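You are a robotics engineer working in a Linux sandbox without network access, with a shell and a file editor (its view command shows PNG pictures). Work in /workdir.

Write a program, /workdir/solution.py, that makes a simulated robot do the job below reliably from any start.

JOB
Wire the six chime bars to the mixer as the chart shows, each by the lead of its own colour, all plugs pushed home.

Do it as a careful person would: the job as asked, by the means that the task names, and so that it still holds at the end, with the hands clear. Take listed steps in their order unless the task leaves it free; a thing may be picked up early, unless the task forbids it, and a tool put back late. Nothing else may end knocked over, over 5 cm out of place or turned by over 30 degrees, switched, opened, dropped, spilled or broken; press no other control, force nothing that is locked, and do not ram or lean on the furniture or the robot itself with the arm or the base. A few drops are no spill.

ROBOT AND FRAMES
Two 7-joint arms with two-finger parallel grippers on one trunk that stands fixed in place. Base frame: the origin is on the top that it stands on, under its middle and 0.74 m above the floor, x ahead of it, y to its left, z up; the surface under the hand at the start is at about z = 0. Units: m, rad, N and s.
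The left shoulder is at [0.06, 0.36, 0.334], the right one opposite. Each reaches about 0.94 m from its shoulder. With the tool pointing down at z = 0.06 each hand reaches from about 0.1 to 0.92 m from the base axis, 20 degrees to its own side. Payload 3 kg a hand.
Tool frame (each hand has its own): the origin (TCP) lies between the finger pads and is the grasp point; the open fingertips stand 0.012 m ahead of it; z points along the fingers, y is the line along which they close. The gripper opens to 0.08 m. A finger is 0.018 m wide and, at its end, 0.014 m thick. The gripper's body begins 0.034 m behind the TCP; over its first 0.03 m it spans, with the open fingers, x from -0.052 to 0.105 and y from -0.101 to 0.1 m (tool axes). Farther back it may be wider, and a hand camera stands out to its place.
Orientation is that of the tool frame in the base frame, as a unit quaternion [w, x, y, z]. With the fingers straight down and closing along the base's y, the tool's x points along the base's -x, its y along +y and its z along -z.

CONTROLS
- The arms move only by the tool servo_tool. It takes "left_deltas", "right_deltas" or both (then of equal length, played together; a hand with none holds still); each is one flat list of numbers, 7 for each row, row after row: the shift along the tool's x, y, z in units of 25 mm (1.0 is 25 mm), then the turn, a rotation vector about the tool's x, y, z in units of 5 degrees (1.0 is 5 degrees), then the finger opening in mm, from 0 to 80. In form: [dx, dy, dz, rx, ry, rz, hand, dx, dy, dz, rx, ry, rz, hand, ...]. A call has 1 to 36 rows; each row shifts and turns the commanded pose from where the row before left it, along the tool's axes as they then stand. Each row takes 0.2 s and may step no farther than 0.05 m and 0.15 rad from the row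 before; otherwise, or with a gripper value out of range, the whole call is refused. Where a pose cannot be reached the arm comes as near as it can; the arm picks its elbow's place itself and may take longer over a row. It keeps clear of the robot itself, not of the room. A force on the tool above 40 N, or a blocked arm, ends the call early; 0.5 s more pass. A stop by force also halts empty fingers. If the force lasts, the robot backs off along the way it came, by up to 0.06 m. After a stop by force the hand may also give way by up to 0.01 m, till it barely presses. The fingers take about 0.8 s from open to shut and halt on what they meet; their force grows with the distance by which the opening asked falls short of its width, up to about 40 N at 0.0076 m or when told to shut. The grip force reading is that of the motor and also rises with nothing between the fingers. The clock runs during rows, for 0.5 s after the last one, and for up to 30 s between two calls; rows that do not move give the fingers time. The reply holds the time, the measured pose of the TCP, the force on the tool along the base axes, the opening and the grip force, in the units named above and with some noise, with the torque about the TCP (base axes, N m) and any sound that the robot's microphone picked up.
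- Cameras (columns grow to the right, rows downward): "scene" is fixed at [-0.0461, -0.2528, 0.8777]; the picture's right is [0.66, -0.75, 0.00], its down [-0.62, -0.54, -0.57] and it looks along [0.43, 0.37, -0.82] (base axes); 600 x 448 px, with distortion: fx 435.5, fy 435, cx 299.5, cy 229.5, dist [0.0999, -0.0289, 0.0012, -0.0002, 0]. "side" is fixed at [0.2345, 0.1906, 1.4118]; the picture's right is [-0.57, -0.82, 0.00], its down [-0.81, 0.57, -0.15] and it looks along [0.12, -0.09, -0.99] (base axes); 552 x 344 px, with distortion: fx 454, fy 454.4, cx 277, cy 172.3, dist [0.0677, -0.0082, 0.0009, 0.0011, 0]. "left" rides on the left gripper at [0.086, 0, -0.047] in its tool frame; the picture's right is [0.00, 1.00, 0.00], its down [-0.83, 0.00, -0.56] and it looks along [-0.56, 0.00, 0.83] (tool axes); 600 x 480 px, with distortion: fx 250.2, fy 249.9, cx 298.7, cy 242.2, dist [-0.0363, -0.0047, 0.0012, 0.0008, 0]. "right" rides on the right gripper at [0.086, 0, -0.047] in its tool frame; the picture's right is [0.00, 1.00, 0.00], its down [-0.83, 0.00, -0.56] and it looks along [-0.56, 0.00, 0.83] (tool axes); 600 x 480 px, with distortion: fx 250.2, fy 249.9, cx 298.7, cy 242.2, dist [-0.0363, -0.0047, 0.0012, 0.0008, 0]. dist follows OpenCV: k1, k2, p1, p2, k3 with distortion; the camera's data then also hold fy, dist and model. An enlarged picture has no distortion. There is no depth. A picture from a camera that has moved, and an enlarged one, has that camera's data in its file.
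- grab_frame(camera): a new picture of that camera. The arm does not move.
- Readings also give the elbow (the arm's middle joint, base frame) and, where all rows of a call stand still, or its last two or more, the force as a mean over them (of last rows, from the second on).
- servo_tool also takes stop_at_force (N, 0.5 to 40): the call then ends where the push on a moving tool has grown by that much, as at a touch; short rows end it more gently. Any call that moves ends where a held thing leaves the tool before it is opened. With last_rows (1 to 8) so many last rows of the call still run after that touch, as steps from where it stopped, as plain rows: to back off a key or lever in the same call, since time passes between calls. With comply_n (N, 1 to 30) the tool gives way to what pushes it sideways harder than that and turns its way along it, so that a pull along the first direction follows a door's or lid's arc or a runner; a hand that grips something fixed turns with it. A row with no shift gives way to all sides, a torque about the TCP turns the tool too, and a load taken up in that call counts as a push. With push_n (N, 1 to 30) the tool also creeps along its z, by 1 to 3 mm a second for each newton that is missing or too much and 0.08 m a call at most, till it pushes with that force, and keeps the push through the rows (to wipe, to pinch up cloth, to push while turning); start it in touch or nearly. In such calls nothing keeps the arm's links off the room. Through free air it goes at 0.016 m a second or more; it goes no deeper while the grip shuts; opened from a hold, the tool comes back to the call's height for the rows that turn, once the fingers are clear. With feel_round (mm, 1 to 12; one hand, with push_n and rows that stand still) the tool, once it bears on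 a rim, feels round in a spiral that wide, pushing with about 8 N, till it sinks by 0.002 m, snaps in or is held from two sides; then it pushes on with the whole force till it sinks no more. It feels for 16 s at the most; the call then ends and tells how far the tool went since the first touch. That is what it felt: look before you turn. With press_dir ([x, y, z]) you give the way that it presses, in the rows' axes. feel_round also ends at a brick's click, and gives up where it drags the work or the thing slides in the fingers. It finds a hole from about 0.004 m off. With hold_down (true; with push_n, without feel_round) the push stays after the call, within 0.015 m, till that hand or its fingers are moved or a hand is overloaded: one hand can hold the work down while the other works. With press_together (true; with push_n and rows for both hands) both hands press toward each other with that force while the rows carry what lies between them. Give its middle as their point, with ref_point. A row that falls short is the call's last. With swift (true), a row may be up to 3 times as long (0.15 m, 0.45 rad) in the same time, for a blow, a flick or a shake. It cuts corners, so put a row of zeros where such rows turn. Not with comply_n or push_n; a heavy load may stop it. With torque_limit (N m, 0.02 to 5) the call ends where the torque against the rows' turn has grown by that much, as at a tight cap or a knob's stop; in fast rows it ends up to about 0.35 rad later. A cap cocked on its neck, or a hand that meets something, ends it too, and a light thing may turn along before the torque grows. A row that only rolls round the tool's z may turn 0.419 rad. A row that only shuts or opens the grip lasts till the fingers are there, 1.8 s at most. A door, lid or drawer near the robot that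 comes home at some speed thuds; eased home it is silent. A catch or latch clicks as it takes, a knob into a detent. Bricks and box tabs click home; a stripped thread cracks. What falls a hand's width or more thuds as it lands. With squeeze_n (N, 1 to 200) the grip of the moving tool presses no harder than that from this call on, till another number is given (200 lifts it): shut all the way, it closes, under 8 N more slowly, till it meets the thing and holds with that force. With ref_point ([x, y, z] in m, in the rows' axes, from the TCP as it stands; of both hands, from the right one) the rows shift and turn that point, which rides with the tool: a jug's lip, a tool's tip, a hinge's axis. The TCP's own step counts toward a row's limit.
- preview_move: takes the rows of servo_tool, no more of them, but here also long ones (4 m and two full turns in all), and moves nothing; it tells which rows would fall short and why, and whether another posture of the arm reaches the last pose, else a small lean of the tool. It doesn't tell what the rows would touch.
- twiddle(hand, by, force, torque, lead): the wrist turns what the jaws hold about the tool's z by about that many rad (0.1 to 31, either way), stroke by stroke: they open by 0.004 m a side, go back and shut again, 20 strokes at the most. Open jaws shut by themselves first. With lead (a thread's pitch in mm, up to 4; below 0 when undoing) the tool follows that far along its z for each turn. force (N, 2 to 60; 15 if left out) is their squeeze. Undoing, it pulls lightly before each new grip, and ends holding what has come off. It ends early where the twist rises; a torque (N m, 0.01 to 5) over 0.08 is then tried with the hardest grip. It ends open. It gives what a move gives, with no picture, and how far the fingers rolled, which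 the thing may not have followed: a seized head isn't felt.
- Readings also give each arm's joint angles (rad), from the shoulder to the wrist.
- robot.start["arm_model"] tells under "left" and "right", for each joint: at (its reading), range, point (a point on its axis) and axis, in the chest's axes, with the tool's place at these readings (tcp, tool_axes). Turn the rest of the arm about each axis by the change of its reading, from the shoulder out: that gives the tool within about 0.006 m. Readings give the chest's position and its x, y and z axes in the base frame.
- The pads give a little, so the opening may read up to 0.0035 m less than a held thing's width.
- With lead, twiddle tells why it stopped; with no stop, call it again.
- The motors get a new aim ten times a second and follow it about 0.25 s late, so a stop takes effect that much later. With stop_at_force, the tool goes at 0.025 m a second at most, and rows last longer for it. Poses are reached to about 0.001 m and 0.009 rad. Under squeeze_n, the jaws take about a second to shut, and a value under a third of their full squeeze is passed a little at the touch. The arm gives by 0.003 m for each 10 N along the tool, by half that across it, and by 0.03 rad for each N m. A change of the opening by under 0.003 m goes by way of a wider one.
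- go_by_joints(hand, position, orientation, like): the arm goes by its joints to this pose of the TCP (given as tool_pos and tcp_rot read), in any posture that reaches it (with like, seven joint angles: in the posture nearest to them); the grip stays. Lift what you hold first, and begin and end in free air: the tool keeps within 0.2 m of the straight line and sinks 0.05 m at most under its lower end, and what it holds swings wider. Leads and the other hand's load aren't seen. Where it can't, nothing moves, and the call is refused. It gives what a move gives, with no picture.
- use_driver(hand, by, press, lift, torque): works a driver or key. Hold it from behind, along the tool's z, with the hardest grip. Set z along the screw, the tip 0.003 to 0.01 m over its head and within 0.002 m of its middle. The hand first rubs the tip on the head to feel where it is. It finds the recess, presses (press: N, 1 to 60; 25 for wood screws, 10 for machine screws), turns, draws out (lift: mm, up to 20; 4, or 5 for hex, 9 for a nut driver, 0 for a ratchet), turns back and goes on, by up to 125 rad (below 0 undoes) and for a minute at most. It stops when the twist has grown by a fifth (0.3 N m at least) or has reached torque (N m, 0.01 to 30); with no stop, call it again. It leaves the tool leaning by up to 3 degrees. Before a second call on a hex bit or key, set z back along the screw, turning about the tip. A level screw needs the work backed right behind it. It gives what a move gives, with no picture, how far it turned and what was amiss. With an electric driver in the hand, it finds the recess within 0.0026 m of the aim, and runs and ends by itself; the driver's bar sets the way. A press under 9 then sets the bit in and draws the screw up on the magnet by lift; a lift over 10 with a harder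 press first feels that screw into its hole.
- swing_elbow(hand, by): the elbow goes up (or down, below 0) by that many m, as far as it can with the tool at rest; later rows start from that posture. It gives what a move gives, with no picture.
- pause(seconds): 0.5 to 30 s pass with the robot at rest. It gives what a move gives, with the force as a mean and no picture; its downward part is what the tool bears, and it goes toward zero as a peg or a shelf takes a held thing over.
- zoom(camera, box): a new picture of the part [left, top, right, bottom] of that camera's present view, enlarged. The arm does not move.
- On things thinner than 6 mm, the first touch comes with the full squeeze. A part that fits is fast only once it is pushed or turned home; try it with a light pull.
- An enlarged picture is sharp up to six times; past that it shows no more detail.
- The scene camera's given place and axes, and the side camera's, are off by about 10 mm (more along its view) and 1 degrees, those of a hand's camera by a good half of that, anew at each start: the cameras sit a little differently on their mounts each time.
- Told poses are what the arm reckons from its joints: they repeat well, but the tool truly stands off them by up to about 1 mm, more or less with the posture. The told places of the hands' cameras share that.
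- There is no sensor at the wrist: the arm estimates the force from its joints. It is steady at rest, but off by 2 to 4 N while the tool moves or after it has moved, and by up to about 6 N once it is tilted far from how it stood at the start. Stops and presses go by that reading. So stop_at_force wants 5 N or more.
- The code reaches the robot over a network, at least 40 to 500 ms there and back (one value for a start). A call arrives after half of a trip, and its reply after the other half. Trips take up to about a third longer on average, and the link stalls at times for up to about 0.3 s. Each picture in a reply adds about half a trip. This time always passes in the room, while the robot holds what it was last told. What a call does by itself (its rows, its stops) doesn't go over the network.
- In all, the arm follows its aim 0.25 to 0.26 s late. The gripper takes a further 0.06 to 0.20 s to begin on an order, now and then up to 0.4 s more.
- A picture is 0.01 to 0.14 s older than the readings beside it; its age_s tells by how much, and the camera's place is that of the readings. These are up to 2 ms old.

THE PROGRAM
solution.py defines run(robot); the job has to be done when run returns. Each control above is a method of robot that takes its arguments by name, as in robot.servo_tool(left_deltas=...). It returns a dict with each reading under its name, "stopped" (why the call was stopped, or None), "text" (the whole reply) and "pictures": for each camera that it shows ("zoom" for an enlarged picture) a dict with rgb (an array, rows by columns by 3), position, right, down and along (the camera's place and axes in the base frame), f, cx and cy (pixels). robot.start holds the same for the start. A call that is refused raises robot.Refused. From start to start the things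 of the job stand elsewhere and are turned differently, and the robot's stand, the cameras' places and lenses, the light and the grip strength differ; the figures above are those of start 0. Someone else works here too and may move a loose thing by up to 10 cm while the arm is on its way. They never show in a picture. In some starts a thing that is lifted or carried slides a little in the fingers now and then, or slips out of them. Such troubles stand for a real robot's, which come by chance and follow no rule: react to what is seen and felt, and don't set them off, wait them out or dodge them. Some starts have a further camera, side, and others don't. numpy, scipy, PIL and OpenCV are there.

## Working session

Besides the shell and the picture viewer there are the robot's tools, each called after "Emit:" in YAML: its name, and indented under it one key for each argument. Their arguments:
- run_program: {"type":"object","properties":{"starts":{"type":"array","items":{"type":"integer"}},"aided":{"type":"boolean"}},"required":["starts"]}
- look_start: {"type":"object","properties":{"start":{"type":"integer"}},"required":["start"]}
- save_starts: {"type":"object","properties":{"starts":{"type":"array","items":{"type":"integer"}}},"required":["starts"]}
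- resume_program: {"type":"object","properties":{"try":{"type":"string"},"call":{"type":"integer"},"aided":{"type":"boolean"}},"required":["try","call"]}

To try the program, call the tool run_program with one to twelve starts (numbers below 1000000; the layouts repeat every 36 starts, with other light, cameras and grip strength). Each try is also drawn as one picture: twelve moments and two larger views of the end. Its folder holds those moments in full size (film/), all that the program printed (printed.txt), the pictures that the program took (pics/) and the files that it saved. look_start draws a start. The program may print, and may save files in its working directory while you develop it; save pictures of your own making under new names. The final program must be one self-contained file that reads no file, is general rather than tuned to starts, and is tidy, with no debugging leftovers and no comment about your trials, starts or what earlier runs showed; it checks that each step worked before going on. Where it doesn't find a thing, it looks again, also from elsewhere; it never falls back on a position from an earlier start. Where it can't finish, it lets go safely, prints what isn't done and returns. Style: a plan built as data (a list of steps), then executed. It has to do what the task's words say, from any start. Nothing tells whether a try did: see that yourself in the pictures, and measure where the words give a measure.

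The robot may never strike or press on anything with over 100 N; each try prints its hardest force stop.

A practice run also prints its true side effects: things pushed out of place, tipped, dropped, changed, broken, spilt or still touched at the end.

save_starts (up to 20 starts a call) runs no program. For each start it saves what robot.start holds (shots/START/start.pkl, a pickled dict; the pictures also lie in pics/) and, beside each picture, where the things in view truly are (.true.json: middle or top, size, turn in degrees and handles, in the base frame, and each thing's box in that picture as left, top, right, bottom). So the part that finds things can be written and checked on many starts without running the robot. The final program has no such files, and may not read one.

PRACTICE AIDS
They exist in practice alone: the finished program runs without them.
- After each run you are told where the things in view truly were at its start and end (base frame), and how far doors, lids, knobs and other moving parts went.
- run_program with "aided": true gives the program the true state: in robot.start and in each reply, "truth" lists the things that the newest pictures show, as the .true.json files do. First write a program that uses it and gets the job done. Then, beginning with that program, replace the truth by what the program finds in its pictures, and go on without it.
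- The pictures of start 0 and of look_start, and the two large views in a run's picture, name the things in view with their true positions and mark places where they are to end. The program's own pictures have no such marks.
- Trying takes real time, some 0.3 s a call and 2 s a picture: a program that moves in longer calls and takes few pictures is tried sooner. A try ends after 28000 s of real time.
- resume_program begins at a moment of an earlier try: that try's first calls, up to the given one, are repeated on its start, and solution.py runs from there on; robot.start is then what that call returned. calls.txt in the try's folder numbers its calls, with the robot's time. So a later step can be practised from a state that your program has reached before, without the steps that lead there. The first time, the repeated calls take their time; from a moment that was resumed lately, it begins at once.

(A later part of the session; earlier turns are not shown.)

Emit:
run_program:
  starts: [43,80,47,49,38,42,51,58,56,66,37,69]

```text
start 43: the program ran to its end; ended at 1127 s after 590 calls; force stops 0; side effects: none; picture: runs/013_start43/film.png
truly, at the start (base frame, m): red pickup lead middle [0.377, 0.21, 0.003]; red jack plug middle [0.543, 0.38, 0.007], turned 133.0 degrees; red jack plug middle [0.211, 0.039, 0.007], turned 131.0 degrees; orange pickup lead middle [0.324, 0.341, 0.003]; orange jack plug middle [0.493, 0.508, 0.007], turned 120.0 degrees; orange jack plug middle [0.155, 0.173, 0.007], turned -41.0 degrees; yellow pickup lead middle [0.391, 0.097, 0.003]; yellow jack plug middle [0.564, 0.261, 0.007], turned 131.0 degrees; yellow jack plug middle [0.218, -0.066, 0.007], turned 127.0 degrees; green pickup lead middle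 [0.332, 0.216, 0.003]; green jack plug middle [0.164, 0.048, 0.007], turned -34.0 degrees; green jack plug middle [0.501, 0.385, 0.007], turned -40.0 degrees; blue pickup lead middle [0.321, 0.096, 0.003]; blue jack plug middle [0.155, -0.075, 0.007], turned -31.0 degrees; blue jack plug middle [0.486, 0.268, 0.007], turned 128.0 degrees; purple pickup lead middle [0.273, 0.236, 0.003]
truly, at the end (base frame, m): red pickup lead middle [0.518, 0.318, 0.016]; red jack plug middle [0.688, 0.33, 0.036], turned 40.0 degrees; red jack plug middle [0.499, 0.141, 0.036], turned -138.0 degrees; orange pickup lead middle [0.467, 0.268, 0.023]; orange jack plug middle [0.639, 0.281, 0.036], turned -129.0 degrees; orange jack plug middle [0.449, 0.092, 0.036], turned -136.0 degrees; yellow pickup lead middle [0.463, 0.289, 0.017]; yellow jack plug middle [0.589, 0.231, 0.036], turned 41.0 degrees; yellow jack plug middle [0.524, 0.166, 0.036], turned -136.0 degrees; green pickup lead middle [0.261, 0.077, 0.022]; green jack plug middle [0.334, -0.023, 0.036], turned -134.0 degrees; green jack plug middle [0.4, 0.042, 0.036], turned 46.0 degrees; blue pickup lead middle [0.297, 0.068, 0.018]; blue jack plug middle [0.285, -0.073, 0.036], turned 45.0 degrees; blue jack plug middle [0.474, 0.116, 0.036], turned -133.0 degrees; purple pickup lead middle [0.251, 0.054, 0.023]
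234 wire the blue lead: the fingers didn't get the blue cable
248 wire the blue lead: the fingers didn't get the blue cable
338 wire the red lead: the plug was held back on its way
590 All six leads are wired.
590 real time 1386, in calls 1336

start 80: the program ran to its end; ended at 1473 s after 711 calls; force stops 1, the hardest at 40 N; side effects: none; picture: runs/013_start80/film.png
truly, at the start (base frame, m): red pickup lead middle [0.499, 0.18, 0.003]; red jack plug middle [0.666, 0.35, 0.007], turned 133.0 degrees; red jack plug middle [0.332, 0.01, 0.007], turned 131.0 degrees; orange pickup lead middle [0.329, 0.362, 0.003]; orange jack plug middle [0.501, 0.527, 0.007], turned 119.0 degrees; orange jack plug middle [0.157, 0.197, 0.007], turned -41.0 degrees; yellow pickup lead middle [0.407, 0.129, 0.003]; yellow jack plug middle [0.577, 0.296, 0.007], turned 132.0 degrees; yellow jack plug middle [0.238, -0.038, 0.007], turned 128.0 degrees; green pickup lead middle [0.351, 0.24, 0.003]; green jack plug middle [0.185, 0.069, 0.007], turned -33.0 degrees; green jack plug middle [0.517, 0.41, 0.007], turned -39.0 degrees; blue pickup lead middle [0.318, 0.086, 0.003]; blue jack plug middle [0.149, -0.082, 0.007], turned -33.0 degrees; blue jack plug middle [0.486, 0.254, 0.007], turned 127.0 degrees; purple pickup lead middle [0.264, 0.243, 0.003]
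truly, at the end (base frame, m): red pickup lead middle [0.515, 0.316, 0.016]; red jack plug middle [0.688, 0.33, 0.036], turned -133.0 degrees; red jack plug middle [0.499, 0.141, 0.036], turned -135.0 degrees; orange pickup lead middle [0.462, 0.264, 0.022]; orange jack plug middle [0.639, 0.281, 0.036], turned 39.0 degrees; orange jack plug middle [0.449, 0.092, 0.036], turned 25.0 degrees; yellow pickup lead middle [0.45, 0.261, 0.018]; yellow jack plug middle [0.589, 0.231, 0.036], turned -137.0 degrees; yellow jack plug middle [0.523, 0.166, 0.036], turned 44.0 degrees; green pickup lead middle [0.27, 0.095, 0.017]; green jack plug middle [0.334, -0.023, 0.036], turned 46.0 degrees; green jack plug middle [0.4, 0.042, 0.036], turned -137.0 degrees; blue pickup lead middle [0.303, 0.104, 0.017]; blue jack plug middle [0.285, -0.073, 0.036], turned -135.0 degrees; blue jack plug middle [0.474, 0.116, 0.036], turned -135.0 degrees; purple pickup lead middle [0.253, 0.051, 0.025]
176 wire the red lead: the plug was held back on its way
194 wire the red lead: the plug was held back on its way
228 wire the red lead: the plug was held back on its way
246 wire the red lead: the plug was held back on its way
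628 wire the orange lead: the left hand didn't get over the orange plug
641 wire the orange lead: the left hand didn't get over the orange plug
711 All six leads are wired.
711 real time 1562, in calls 1510

start 47: the program ran to its end; ended at 1009 s after 578 calls; force stops 1, the hardest at 40 N; side effects: none; picture: runs/013_start47/film.png
truly, at the start (base frame, m): red pickup lead middle [0.316, -0.002, 0.003]; red jack plug middle [0.319, 0.236, 0.007], turned 177.0 degrees; red jack plug middle [0.314, -0.24, 0.007], turned 174.0 degrees; orange pickup lead middle [0.188, 0.013, 0.003]; orange jack plug middle [0.176, 0.251, 0.007], turned 169.0 degrees; orange jack plug middle [0.201, -0.224, 0.007], turned 8.0 degrees; yellow pickup lead middle [0.397, -0.056, 0.003]; yellow jack plug middle [0.393, 0.182, 0.007], turned 178.0 degrees; yellow jack plug middle [0.402, -0.294, 0.007], turned 174.0 degrees; green pickup lead middle [0.282, -0.012, 0.003]; green jack plug middle [0.282, -0.25, 0.007], turned 11.0 degrees; green jack plug middle [0.282, 0.226, 0.007], turned 5.0 degrees; blue pickup lead middle [0.431, 0.044, 0.003]; blue jack plug middle [0.447, -0.193, 0.007], turned 17.0 degrees; blue jack plug middle [0.417, 0.282, 0.007], turned 175.0 degrees; purple pickup lead middle [0.234, -0.008, 0.003]
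truly, at the end (base frame, m): red pickup lead middle [0.341, 0.19, 0.016]; red jack plug middle [0.453, 0.32, 0.036], turned 75.0 degrees; red jack plug middle [0.453, 0.052, 0.036], turned -91.0 degrees; orange pickup lead middle [0.34, 0.112, 0.023]; orange jack plug middle [0.453, 0.25, 0.036], turned -90.0 degrees; orange jack plug middle [0.453, -0.017, 0.036], turned -94.0 degrees; yellow pickup lead middle [0.323, 0.134, 0.017]; yellow jack plug middle [0.453, 0.18, 0.036], turned 75.0 degrees; yellow jack plug middle [0.453, 0.087, 0.036], turned -91.0 degrees; green pickup lead middle [0.325, -0.149, 0.016]; green jack plug middle [0.453, -0.18, 0.036], turned 94.0 degrees; green jack plug middle [0.453, -0.087, 0.036], turned -90.0 degrees; blue pickup lead middle [0.342, -0.111, 0.015]; blue jack plug middle [0.453, -0.25, 0.036], turned 94.0 degrees; blue jack plug middle [0.453, 0.017, 0.036], turned 87.0 degrees; purple pickup lead middle [0.343, -0.177, 0.023]
578 All six leads are wired.
578 real time 1281, in calls 1234

start 49: the program ran to its end; ended at 1339 s after 670 calls; force stops 2, the hardest at 46 N; side effects: none; picture: runs/013_start49/film.png
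truly, at the start (base frame, m): red pickup lead middle [0.354, -0.076, 0.004]; red jack plug middle [0.372, 0.161, 0.007], turned 178.0 degrees; red jack plug middle [0.345, -0.314, 0.007], turned -2.0 degrees; orange pickup lead middle [0.138, 0.003, 0.003]; orange jack plug middle [0.158, 0.24, 0.007], turned 161.0 degrees; orange jack plug middle [0.119, -0.234, 0.007], turned 0.0 degrees; yellow pickup lead middle [0.348, 0.114, 0.003]; yellow jack plug middle [0.303, 0.347, 0.007], turned -174.0 degrees; yellow jack plug middle [0.386, -0.12, 0.007], turned 180.0 degrees; green pickup lead middle [0.254, -0.034, 0.003]; green jack plug middle [0.268, -0.272, 0.007], turned 15.0 degrees; green jack plug middle [0.24, 0.203, 0.007], turned 9.0 degrees; blue pickup lead middle [0.394, -0.055, 0.003]; blue jack plug middle [0.392, -0.293, 0.007], turned 96.0 degrees; blue jack plug middle [0.396, 0.183, 0.007], turned 154.0 degrees; purple pickup lead middle [0.201, 0.061, 0.003]
truly, at the end (base frame, m): red pickup lead middle [0.292, 0.191, 0.016]; red jack plug middle [0.403, 0.32, 0.036], turned 89.0 degrees; red jack plug middle [0.403, 0.053, 0.036], turned -97.0 degrees; orange pickup lead middle [0.291, 0.113, 0.019]; orange jack plug middle [0.403, 0.25, 0.036], turned -87.0 degrees; orange jack plug middle [0.403, -0.017, 0.036], turned -90.0 degrees; yellow pickup lead middle [0.315, 0.094, 0.024]; yellow jack plug middle [0.403, 0.18, 0.036], turned 90.0 degrees; yellow jack plug middle [0.403, 0.087, 0.036], turned 68.0 degrees; green pickup lead middle [0.343, -0.074, 0.02]; green jack plug middle [0.403, -0.18, 0.036], turned -89.0 degrees; green jack plug middle [0.403, -0.088, 0.036], turned 89.0 degrees; blue pickup lead middle [0.317, -0.083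, 0.028]; blue jack plug middle [0.403, -0.25, 0.036], turned -99.0 degrees; blue jack plug middle [0.403, 0.018, 0.036], turned -91.0 degrees; purple pickup lead middle [0.293, -0.183, 0.021]
444 wire the green lead: the right hand didn't get over the green plug
457 wire the green lead: the right hand didn't get over the green plug
486 wire the green lead: the right hand didn't get over the green plug
669 All six leads are wired.
669 real time 1560, in calls 1506

start 38: the program ran to its end; ended at 941 s after 487 calls; force stops 0; side effects: none; picture: runs/013_start38/film.png
truly, at the start (base frame, m): red pickup lead middle [0.439, -0.093, 0.004]; red jack plug middle [0.449, 0.144, 0.007], turned -68.0 degrees; red jack plug middle [0.447, -0.33, 0.007], turned 177.0 degrees; orange pickup lead middle [0.213, -0.118, 0.003]; orange jack plug middle [0.188, 0.118, 0.007], turned -153.0 degrees; orange jack plug middle [0.224, -0.356, 0.007], turned 2.0 degrees; yellow pickup lead middle [0.436, 0.019, 0.004]; yellow jack plug middle [0.425, 0.257, 0.007], turned 5.0 degrees; yellow jack plug middle [0.425, -0.218, 0.007], turned 177.0 degrees; green pickup lead middle [0.283, 0.123, 0.003]; green jack plug middle [0.283, -0.115, 0.007], turned 11.0 degrees; green jack plug middle [0.285, 0.361, 0.007], turned 5.0 degrees; blue pickup lead middle [0.335, -0.048, 0.003]; blue jack plug middle [0.329, -0.285, 0.007], turned 12.0 degrees; blue jack plug middle [0.341, 0.19, 0.007], turned 170.0 degrees; purple pickup lead middle [0.197, 0.022, 0.003]
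truly, at the end (base frame, m): red pickup lead middle [0.341, 0.195, 0.017]; red jack plug middle [0.453, 0.32, 0.036], turned -90.0 degrees; red jack plug middle [0.453, 0.053, 0.036], turned -91.0 degrees; orange pickup lead middle [0.341, 0.113, 0.02]; orange jack plug middle [0.453, 0.25, 0.036], turned 89.0 degrees; orange jack plug middle [0.453, -0.018, 0.036], turned 102.0 degrees; yellow pickup lead middle [0.402, 0.116, 0.016]; yellow jack plug middle [0.453, 0.18, 0.036], turned -90.0 degrees; yellow jack plug middle [0.453, 0.087, 0.036], turned 89.0 degrees; green pickup lead middle [0.324, -0.141, 0.016]; green jack plug middle [0.453, -0.18, 0.036], turned 94.0 degrees; green jack plug middle [0.453, -0.088, 0.036], turned -87.0 degrees; blue pickup lead middle [0.342, -0.111, 0.016]; blue jack plug middle [0.453, -0.25, 0.036], turned 92.0 degrees; blue jack plug middle [0.453, 0.017, 0.036], turned 90.0 degrees; purple pickup lead middle [0.34, -0.19, 0.022]
234 wire the yellow lead: the left hand didn't get down to the table
487 All six leads are wired.
487 real time 1214, in calls 1176

start 42: the program ran to its end; ended at 1576 s after 675 calls; force stops 1, the hardest at 40 N; side effects: none; picture: runs/013_start42/film.png
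truly, at the start (base frame, m): red pickup lead middle [0.298, 0.087, 0.003]; red jack plug middle [0.29, 0.325, 0.007], turned 179.0 degrees; red jack plug middle [0.304, -0.151, 0.007], turned 178.0 degrees; orange pickup lead middle [0.169, 0.022, 0.003]; orange jack plug middle [0.198, 0.258, 0.007], turned 149.0 degrees; orange jack plug middle [0.141, -0.214, 0.007], turned -1.0 degrees; yellow pickup lead middle [0.445, -0.05, 0.003]; yellow jack plug middle [0.45, 0.188, 0.007], turned 176.0 degrees; yellow jack plug middle [0.44, -0.288, 0.007], turned 172.0 degrees; green pickup lead middle [0.264, -0.083, 0.005]; green jack plug middle [0.276, -0.318, 0.007], turned -2.0 degrees; green jack plug middle [0.177, 0.127, 0.01], turned -110.0 degrees; blue pickup lead middle [0.347, -0.054, 0.003]; blue jack plug middle [0.352, -0.291, 0.007], turned 14.0 degrees; blue jack plug middle [0.342, 0.184, 0.007], turned 173.0 degrees; purple pickup lead middle [0.25, 0.033, 0.003]
truly, at the end (base frame, m): red pickup lead middle [0.341, 0.189, 0.017]; red jack plug middle [0.453, 0.32, 0.036], turned -91.0 degrees; red jack plug middle [0.453, 0.053, 0.036], turned -92.0 degrees; orange pickup lead middle [0.34, 0.112, 0.025]; orange jack plug middle [0.453, 0.25, 0.036], turned -90.0 degrees; orange jack plug middle [0.453, -0.017, 0.036], turned 94.0 degrees; yellow pickup lead middle [0.324, 0.125, 0.02]; yellow jack plug middle [0.453, 0.18, 0.036], turned 89.0 degrees; yellow jack plug middle [0.453, 0.087, 0.036], turned 90.0 degrees; green pickup lead middle [0.347, -0.104, 0.018]; green jack plug middle [0.453, -0.18, 0.036], turned 90.0 degrees; green jack plug middle [0.453, -0.087, 0.036], turned 90.0 degrees; blue pickup lead middle [0.346, -0.125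, 0.013]; blue jack plug middle [0.453, -0.25, 0.036], turned 94.0 degrees; blue jack plug middle [0.453, 0.017, 0.036], turned -89.0 degrees; purple pickup lead middle [0.352, -0.184, 0.018]
248 wire the blue lead: the fingers didn't get the blue cable
262 wire the blue lead: the fingers didn't get the blue cable
675 All six leads are wired.
675 real time 1933, in calls 1891

start 51: the program ran to its end; ended at 942 s after 554 calls; force stops 0; side effects: none; picture: runs/013_start51/film.png
truly, at the start (base frame, m): red pickup lead middle [0.314, -0.039, 0.003]; red jack plug middle [0.313, 0.199, 0.007], turned 178.0 degrees; red jack plug middle [0.316, -0.277, 0.007], turned 175.0 degrees; orange pickup lead middle [0.201, -0.029, 0.003]; orange jack plug middle [0.209, 0.209, 0.007], turned 164.0 degrees; orange jack plug middle [0.193, -0.267, 0.007], turned 3.0 degrees; yellow pickup lead middle [0.406, 0.032, 0.006]; yellow jack plug middle [0.436, 0.268, 0.007], turned -12.0 degrees; yellow jack plug middle [0.369, -0.203, 0.007], turned 168.0 degrees; green pickup lead middle [0.419, -0.051, 0.004]; green jack plug middle [0.434, -0.288, 0.007], turned 3.0 degrees; green jack plug middle [0.399, 0.186, 0.007], turned -173.0 degrees; blue pickup lead middle [0.418, -0.143, 0.003]; blue jack plug middle [0.378, -0.378, 0.007], turned 167.0 degrees; blue jack plug middle [0.451, 0.093, 0.007], turned 7.0 degrees; purple pickup lead middle [0.261, 0.052, 0.003]
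truly, at the end (base frame, m): red pickup lead middle [0.341, 0.138, 0.016]; red jack plug middle [0.453, 0.27, 0.036], turned 60.0 degrees; red jack plug middle [0.453, 0.002, 0.036], turned -89.0 degrees; orange pickup lead middle [0.34, 0.063, 0.025]; orange jack plug middle [0.453, 0.2, 0.036], turned -92.0 degrees; orange jack plug middle [0.453, -0.068, 0.036], turned -88.0 degrees; yellow pickup lead middle [0.323, 0.086, 0.018]; yellow jack plug middle [0.453, 0.13, 0.036], turned -89.0 degrees; yellow jack plug middle [0.453, 0.037, 0.036], turned -90.0 degrees; green pickup lead middle [0.326, -0.199, 0.017]; green jack plug middle [0.453, -0.23, 0.036], turned -90.0 degrees; green jack plug middle [0.453, -0.137, 0.036], turned -90.0 degrees; blue pickup lead middle [0.345, -0.177, 0.018]; blue jack plug middle [0.453, -0.3, 0.036], turned -89.0 degrees; blue jack plug middle [0.453, -0.033, 0.036], turned 93.0 degrees; purple pickup lead middle [0.34, -0.239, 0.022]
554 All six leads are wired.
554 real time 1275, in calls 1229

start 58: the program ran to its end; ended at 711 s after 421 calls; force stops 0; side effects: none; picture: runs/013_start58/film.png
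truly, at the start (base frame, m): red pickup lead middle [0.354, 0.107, 0.025]; red jack plug middle [0.294, 0.318, 0.007], turned -180.0 degrees; red jack plug middle [0.529, -0.012, 0.072], turned 80.0 degrees; orange pickup lead middle [0.211, -0.091, 0.003]; orange jack plug middle [0.192, 0.147, 0.007], turned 170.0 degrees; orange jack plug middle [0.23, -0.328, 0.007], turned 9.0 degrees; yellow pickup lead middle [0.392, 0.111, 0.003]; yellow jack plug middle [0.397, 0.349, 0.007], turned 176.0 degrees; yellow jack plug middle [0.387, -0.127, 0.007], turned 172.0 degrees; green pickup lead middle [0.303, -0.017, 0.003]; green jack plug middle [0.308, -0.254, 0.007], turned 5.0 degrees; green jack plug middle [0.301, 0.22, 0.007], turned -175.0 degrees; blue pickup lead middle [0.425, -0.058, 0.003]; blue jack plug middle [0.446, -0.295, 0.007], turned 18.0 degrees; blue jack plug middle [0.405, 0.179, 0.007], turned 177.0 degrees; purple pickup lead middle [0.266, -0.036, 0.003]
truly, at the end (base frame, m): red pickup lead middle [0.365, 0.152, 0.024]; red jack plug middle [0.453, 0.32, 0.036], turned 90.0 degrees; red jack plug middle [0.453, 0.052, 0.036], turned 91.0 degrees; orange pickup lead middle [0.34, 0.113, 0.023]; orange jack plug middle [0.453, 0.25, 0.036], turned 92.0 degrees; orange jack plug middle [0.453, -0.017, 0.036], turned -88.0 degrees; yellow pickup lead middle [0.339, 0.102, 0.018]; yellow jack plug middle [0.453, 0.18, 0.036], turned 89.0 degrees; yellow jack plug middle [0.453, 0.087, 0.036], turned -85.0 degrees; green pickup lead middle [0.323, -0.135, 0.017]; green jack plug middle [0.453, -0.18, 0.036], turned -93.0 degrees; green jack plug middle [0.453, -0.087, 0.036], turned -90.0 degrees; blue pickup lead middle [0.354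, -0.091, 0.021]; blue jack plug middle [0.453, -0.25, 0.036], turned -93.0 degrees; blue jack plug middle [0.453, 0.018, 0.036], turned -90.0 degrees; purple pickup lead middle [0.34, -0.19, 0.022]
421 All six leads are wired.
421 real time 1065, in calls 1034

start 56: the program ran to its end; ended at 1318 s after 664 calls; force stops 1, the hardest at 45 N; side effects: none; picture: runs/013_start56/film.png
truly, at the start (base frame, m): red pickup lead middle [0.268, -0.038, 0.003]; red jack plug middle [0.268, 0.2, 0.007], turned 177.0 degrees; red jack plug middle [0.268, -0.276, 0.007], turned 173.0 degrees; orange pickup lead middle [0.13, 0.026, 0.003]; orange jack plug middle [0.152, 0.263, 0.007], turned 160.0 degrees; orange jack plug middle [0.108, -0.211, 0.007], turned 0.0 degrees; yellow pickup lead middle [0.373, -0.143, 0.003]; yellow jack plug middle [0.36, 0.094, 0.007], turned 10.0 degrees; yellow jack plug middle [0.362, -0.381, 0.007], turned 176.0 degrees; green pickup lead middle [0.221, -0.155, 0.004]; green jack plug middle [0.185, -0.389, 0.007], turned 175.0 degrees; green jack plug middle [0.315, 0.058, 0.007], turned -55.0 degrees; blue pickup lead middle [0.397, 0.053, 0.003]; blue jack plug middle [0.401, -0.185, 0.007], turned 13.0 degrees; blue jack plug middle [0.393, 0.291, 0.007], turned 172.0 degrees; purple pickup lead middle [0.218, -0.014, 0.005]
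truly, at the end (base frame, m): red pickup lead middle [0.291, 0.14, 0.017]; red jack plug middle [0.403, 0.27, 0.036], turned 82.0 degrees; red jack plug middle [0.403, 0.003, 0.036], turned -90.0 degrees; orange pickup lead middle [0.291, 0.067, 0.02]; orange jack plug middle [0.403, 0.2, 0.036], turned 88.0 degrees; orange jack plug middle [0.403, -0.067, 0.036], turned -89.0 degrees; yellow pickup lead middle [0.299, 0.073, 0.017]; yellow jack plug middle [0.403, 0.13, 0.036], turned 87.0 degrees; yellow jack plug middle [0.403, 0.037, 0.036], turned -89.0 degrees; green pickup lead middle [0.282, -0.15, 0.02]; green jack plug middle [0.403, -0.23, 0.036], turned 90.0 degrees; green jack plug middle [0.403, -0.138, 0.036], turned -76.0 degrees; blue pickup lead middle [0.312, -0.139, 0.016]; blue jack plug middle [0.403, -0.3, 0.036], turned 91.0 degrees; blue jack plug middle [0.403, -0.032, 0.036], turned -89.0 degrees; purple pickup lead middle [0.294, -0.23, 0.021]
496 wire the purple lead: the left hand didn't get down to the table
662 All six leads are wired.
662 real time 1673, in calls 1615

start 66: the program ran to its end; ended at 1064 s after 583 calls; force stops 0; side effects: none; picture: runs/013_start66/film.png
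truly, at the start (base frame, m): red pickup lead middle [0.354, 0.067, 0.006]; red jack plug middle [0.314, 0.298, 0.007], turned 2.0 degrees; red jack plug middle [0.367, -0.161, 0.007], turned 176.0 degrees; orange pickup lead middle [0.131, 0.014, 0.003]; orange jack plug middle [0.133, 0.252, 0.007], turned 165.0 degrees; orange jack plug middle [0.129, -0.224, 0.007], turned 4.0 degrees; yellow pickup lead middle [0.381, -0.135, 0.003]; yellow jack plug middle [0.395, 0.102, 0.007], turned 170.0 degrees; yellow jack plug middle [0.367, -0.373, 0.007], turned 173.0 degrees; green pickup lead middle [0.237, -0.031, 0.003]; green jack plug middle [0.23, -0.269, 0.007], turned 10.0 degrees; green jack plug middle [0.245, 0.207, 0.007], turned 4.0 degrees; blue pickup lead middle [0.347, 0.013, 0.003]; blue jack plug middle [0.308, -0.222, 0.007], turned -9.0 degrees; blue jack plug middle [0.383, 0.248, 0.007], turned 176.0 degrees; purple pickup lead middle [0.174, 0.029, 0.003]
truly, at the end (base frame, m): red pickup lead middle [0.293, 0.138, 0.016]; red jack plug middle [0.403, 0.27, 0.036], turned -89.0 degrees; red jack plug middle [0.403, 0.003, 0.036], turned -90.0 degrees; orange pickup lead middle [0.29, 0.064, 0.023]; orange jack plug middle [0.403, 0.2, 0.036], turned 72.0 degrees; orange jack plug middle [0.403, -0.067, 0.036], turned -91.0 degrees; yellow pickup lead middle [0.273, 0.079, 0.017]; yellow jack plug middle [0.403, 0.13, 0.036], turned 87.0 degrees; yellow jack plug middle [0.403, 0.037, 0.036], turned -91.0 degrees; green pickup lead middle [0.3, -0.155, 0.015]; green jack plug middle [0.403, -0.23, 0.036], turned 90.0 degrees; green jack plug middle [0.403, -0.137, 0.036], turned 90.0 degrees; blue pickup lead middle [0.293, -0.169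, 0.015]; blue jack plug middle [0.403, -0.3, 0.036], turned 108.0 degrees; blue jack plug middle [0.403, -0.033, 0.036], turned -85.0 degrees; purple pickup lead middle [0.29, -0.238, 0.021]
311 wire the green lead: no room for the fingers at the green plug
325 wire the green lead: no room for the fingers at the green plug
365 wire the green lead: no room for the fingers at the green plug
582 All six leads are wired.
582 real time 1411, in calls 1362

start 37: the program ran to its end; ended at 1236 s after 677 calls; force stops 3, the hardest at 62 N; side effects: none; picture: runs/013_start37/film.png
truly, at the start (base frame, m): red pickup lead middle [0.281, 0.153, 0.003]; red jack plug middle [0.231, 0.381, 0.007], turned 5.0 degrees; red jack plug middle [0.307, -0.077, 0.007], turned 171.0 degrees; orange pickup lead middle [0.157, 0.008, 0.003]; orange jack plug middle [0.159, 0.246, 0.007], turned 165.0 degrees; orange jack plug middle [0.155, -0.23, 0.007], turned 4.0 degrees; yellow pickup lead middle [0.357, -0.014, 0.003]; yellow jack plug middle [0.332, 0.22, 0.007], turned 178.0 degrees; yellow jack plug middle [0.371, -0.249, 0.007], turned -4.0 degrees; green pickup lead middle [0.262, 0.023, 0.004]; green jack plug middle [0.248, -0.215, 0.007], turned -180.0 degrees; green jack plug middle [0.308, 0.256, 0.007], turned -21.0 degrees; blue pickup lead middle [0.35, 0.075, 0.004]; blue jack plug middle [0.306, -0.158, 0.007], turned -5.0 degrees; blue jack plug middle [0.398, 0.308, 0.007], turned 172.0 degrees; purple pickup lead middle [0.203, 0.09, 0.003]
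truly, at the end (base frame, m): red pickup lead middle [0.308, 0.21, 0.026]; red jack plug middle [0.403, 0.37, 0.036], turned 93.0 degrees; red jack plug middle [0.403, 0.102, 0.036], turned -90.0 degrees; orange pickup lead middle [0.29, 0.162, 0.026]; orange jack plug middle [0.403, 0.3, 0.036], turned -94.0 degrees; orange jack plug middle [0.403, 0.033, 0.036], turned -87.0 degrees; yellow pickup lead middle [0.3, 0.123, 0.024]; yellow jack plug middle [0.403, 0.23, 0.036], turned 80.0 degrees; yellow jack plug middle [0.402, 0.137, 0.036], turned -92.0 degrees; green pickup lead middle [0.274, -0.09, 0.018]; green jack plug middle [0.403, -0.13, 0.036], turned -91.0 degrees; green jack plug middle [0.403, -0.037, 0.036], turned -91.0 degrees; blue pickup lead middle [0.305, -0.041, 0.023]; blue jack plug middle [0.403, -0.2, 0.036], turned -90.0 degrees; blue jack plug middle [0.403, 0.068, 0.036], turned -92.0 degrees; purple pickup lead middle [0.29, -0.14, 0.024]
242 wire the blue lead: the fingers didn't get down beside the blue plug
330 wire the red lead: the left hand didn't get to [0.29 0.05 0.36]
380 wire the red lead: the left hand didn't get to [0.29 0.05 0.36]
479 wire the green lead: the fingers didn't get the green cable
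493 wire the green lead: the fingers didn't get the green cable
677 All six leads are wired.
677 real time 1556, in calls 1504

start 69: the program ran to its end; ended at 1117 s after 636 calls; force stops 0; side effects: none; picture: runs/013_start69/film.png
truly, at the start (base frame, m): red pickup lead middle [0.316, 0.026, 0.003]; red jack plug middle [0.314, 0.264, 0.007], turned 178.0 degrees; red jack plug middle [0.318, -0.212, 0.007], turned 175.0 degrees; orange pickup lead middle [0.192, -0.196, 0.003]; orange jack plug middle [0.152, 0.037, 0.007], turned 16.0 degrees; orange jack plug middle [0.201, -0.434, 0.007], turned 179.0 degrees; yellow pickup lead middle [0.421, -0.046, 0.003]; yellow jack plug middle [0.416, 0.192, 0.007], turned 179.0 degrees; yellow jack plug middle [0.427, -0.284, 0.007], turned 175.0 degrees; green pickup lead middle [0.273, -0.188, 0.003]; green jack plug middle [0.272, -0.426, 0.007], turned 11.0 degrees; green jack plug middle [0.275, 0.049, 0.007], turned 5.0 degrees; blue pickup lead middle [0.365, -0.031, 0.003]; blue jack plug middle [0.362, -0.269, 0.007], turned 12.0 degrees; blue jack plug middle [0.369, 0.207, 0.007], turned 171.0 degrees; purple pickup lead middle [0.217, -0.083, 0.003]
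truly, at the end (base frame, m): red pickup lead middle [0.341, 0.088, 0.016]; red jack plug middle [0.453, 0.22, 0.036], turned -89.0 degrees; red jack plug middle [0.453, -0.048, 0.036], turned -91.0 degrees; orange pickup lead middle [0.34, 0.014, 0.022]; orange jack plug middle [0.453, 0.15, 0.036], turned -86.0 degrees; orange jack plug middle [0.453, -0.118, 0.036], turned -90.0 degrees; yellow pickup lead middle [0.326, 0.026, 0.017]; yellow jack plug middle [0.453, 0.08, 0.036], turned 84.0 degrees; yellow jack plug middle [0.453, -0.013, 0.036], turned -91.0 degrees; green pickup lead middle [0.324, -0.241, 0.017]; green jack plug middle [0.453, -0.28, 0.036], turned 94.0 degrees; green jack plug middle [0.453, -0.187, 0.036], turned -89.0 degrees; blue pickup lead middle [0.345, -0.223, 0.016]; blue jack plug middle [0.453, -0.35, 0.036], turned 93.0 degrees; blue jack plug middle [0.453, -0.083, 0.036], turned -89.0 degrees; purple pickup lead middle [0.342, -0.285, 0.023]
206 wire the blue lead: the fingers didn't get the blue cable
220 wire the blue lead: the fingers didn't get the blue cable
234 wire the blue lead: the fingers didn't get the blue cable
515 wire the purple lead: the purple lead is still not wired
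635 All six leads are wired.
635 real time 1492, in calls 1438
```

```bash
cd /workdir && ls && wc -l src/*.py && cat mk.sh ft.sh
```

```text
__pycache__
cal1.py
dm.py
exp
ft.sh
lg.py
lib.py
mk.sh
mont.py
pics
py
rows.pkl
runs
shots
solution.py
src
src_012
start0
view
vis.py
  119 src/a_head.py
  105 src/b_view.py
  197 src/c_arm.py
  142 src/d_row.py
   63 src/dev.py
  272 src/e_leads.py
  142 src/f_scene.py
  180 src/g_room.py
  173 src/h_sort.py
  225 src/i_plug.py
  139 src/j_plan.py
 1757 total
#!/bin/bash
cd /workdir; cat src/[a-z]_*.py "$@" src/dev.py > solution.py; python3 -m py_compile solution.py && date
#!/bin/bash
# compact view of a run's full.txt: ft.sh RUN [from to]
sed -e 's/the force on the tool changed by as much as was asked.*/TOUCH/; s/the force on the tool passed its limit at \([0-9]*\) N.*/HARD \1/; s/ | stopped in row 1 (.* hand): it sank and bears again.*//; s/the \(left\|right\) tool went since the first touch:/went/; s/servo_tool //; s/stopped in row/row/; s/(\(left\|right\) hand)//; s/; the commanded pose.*//' /workdir/runs/$1/full.txt | awk -v a=${2:-0} -v b=${3:-99999} '{ if ($1=="#") n=$2; else if ($1 ~ /^[0-9]+$/) n=$1; if (n>=a && n<=b) print }' | cut -c1-200
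```

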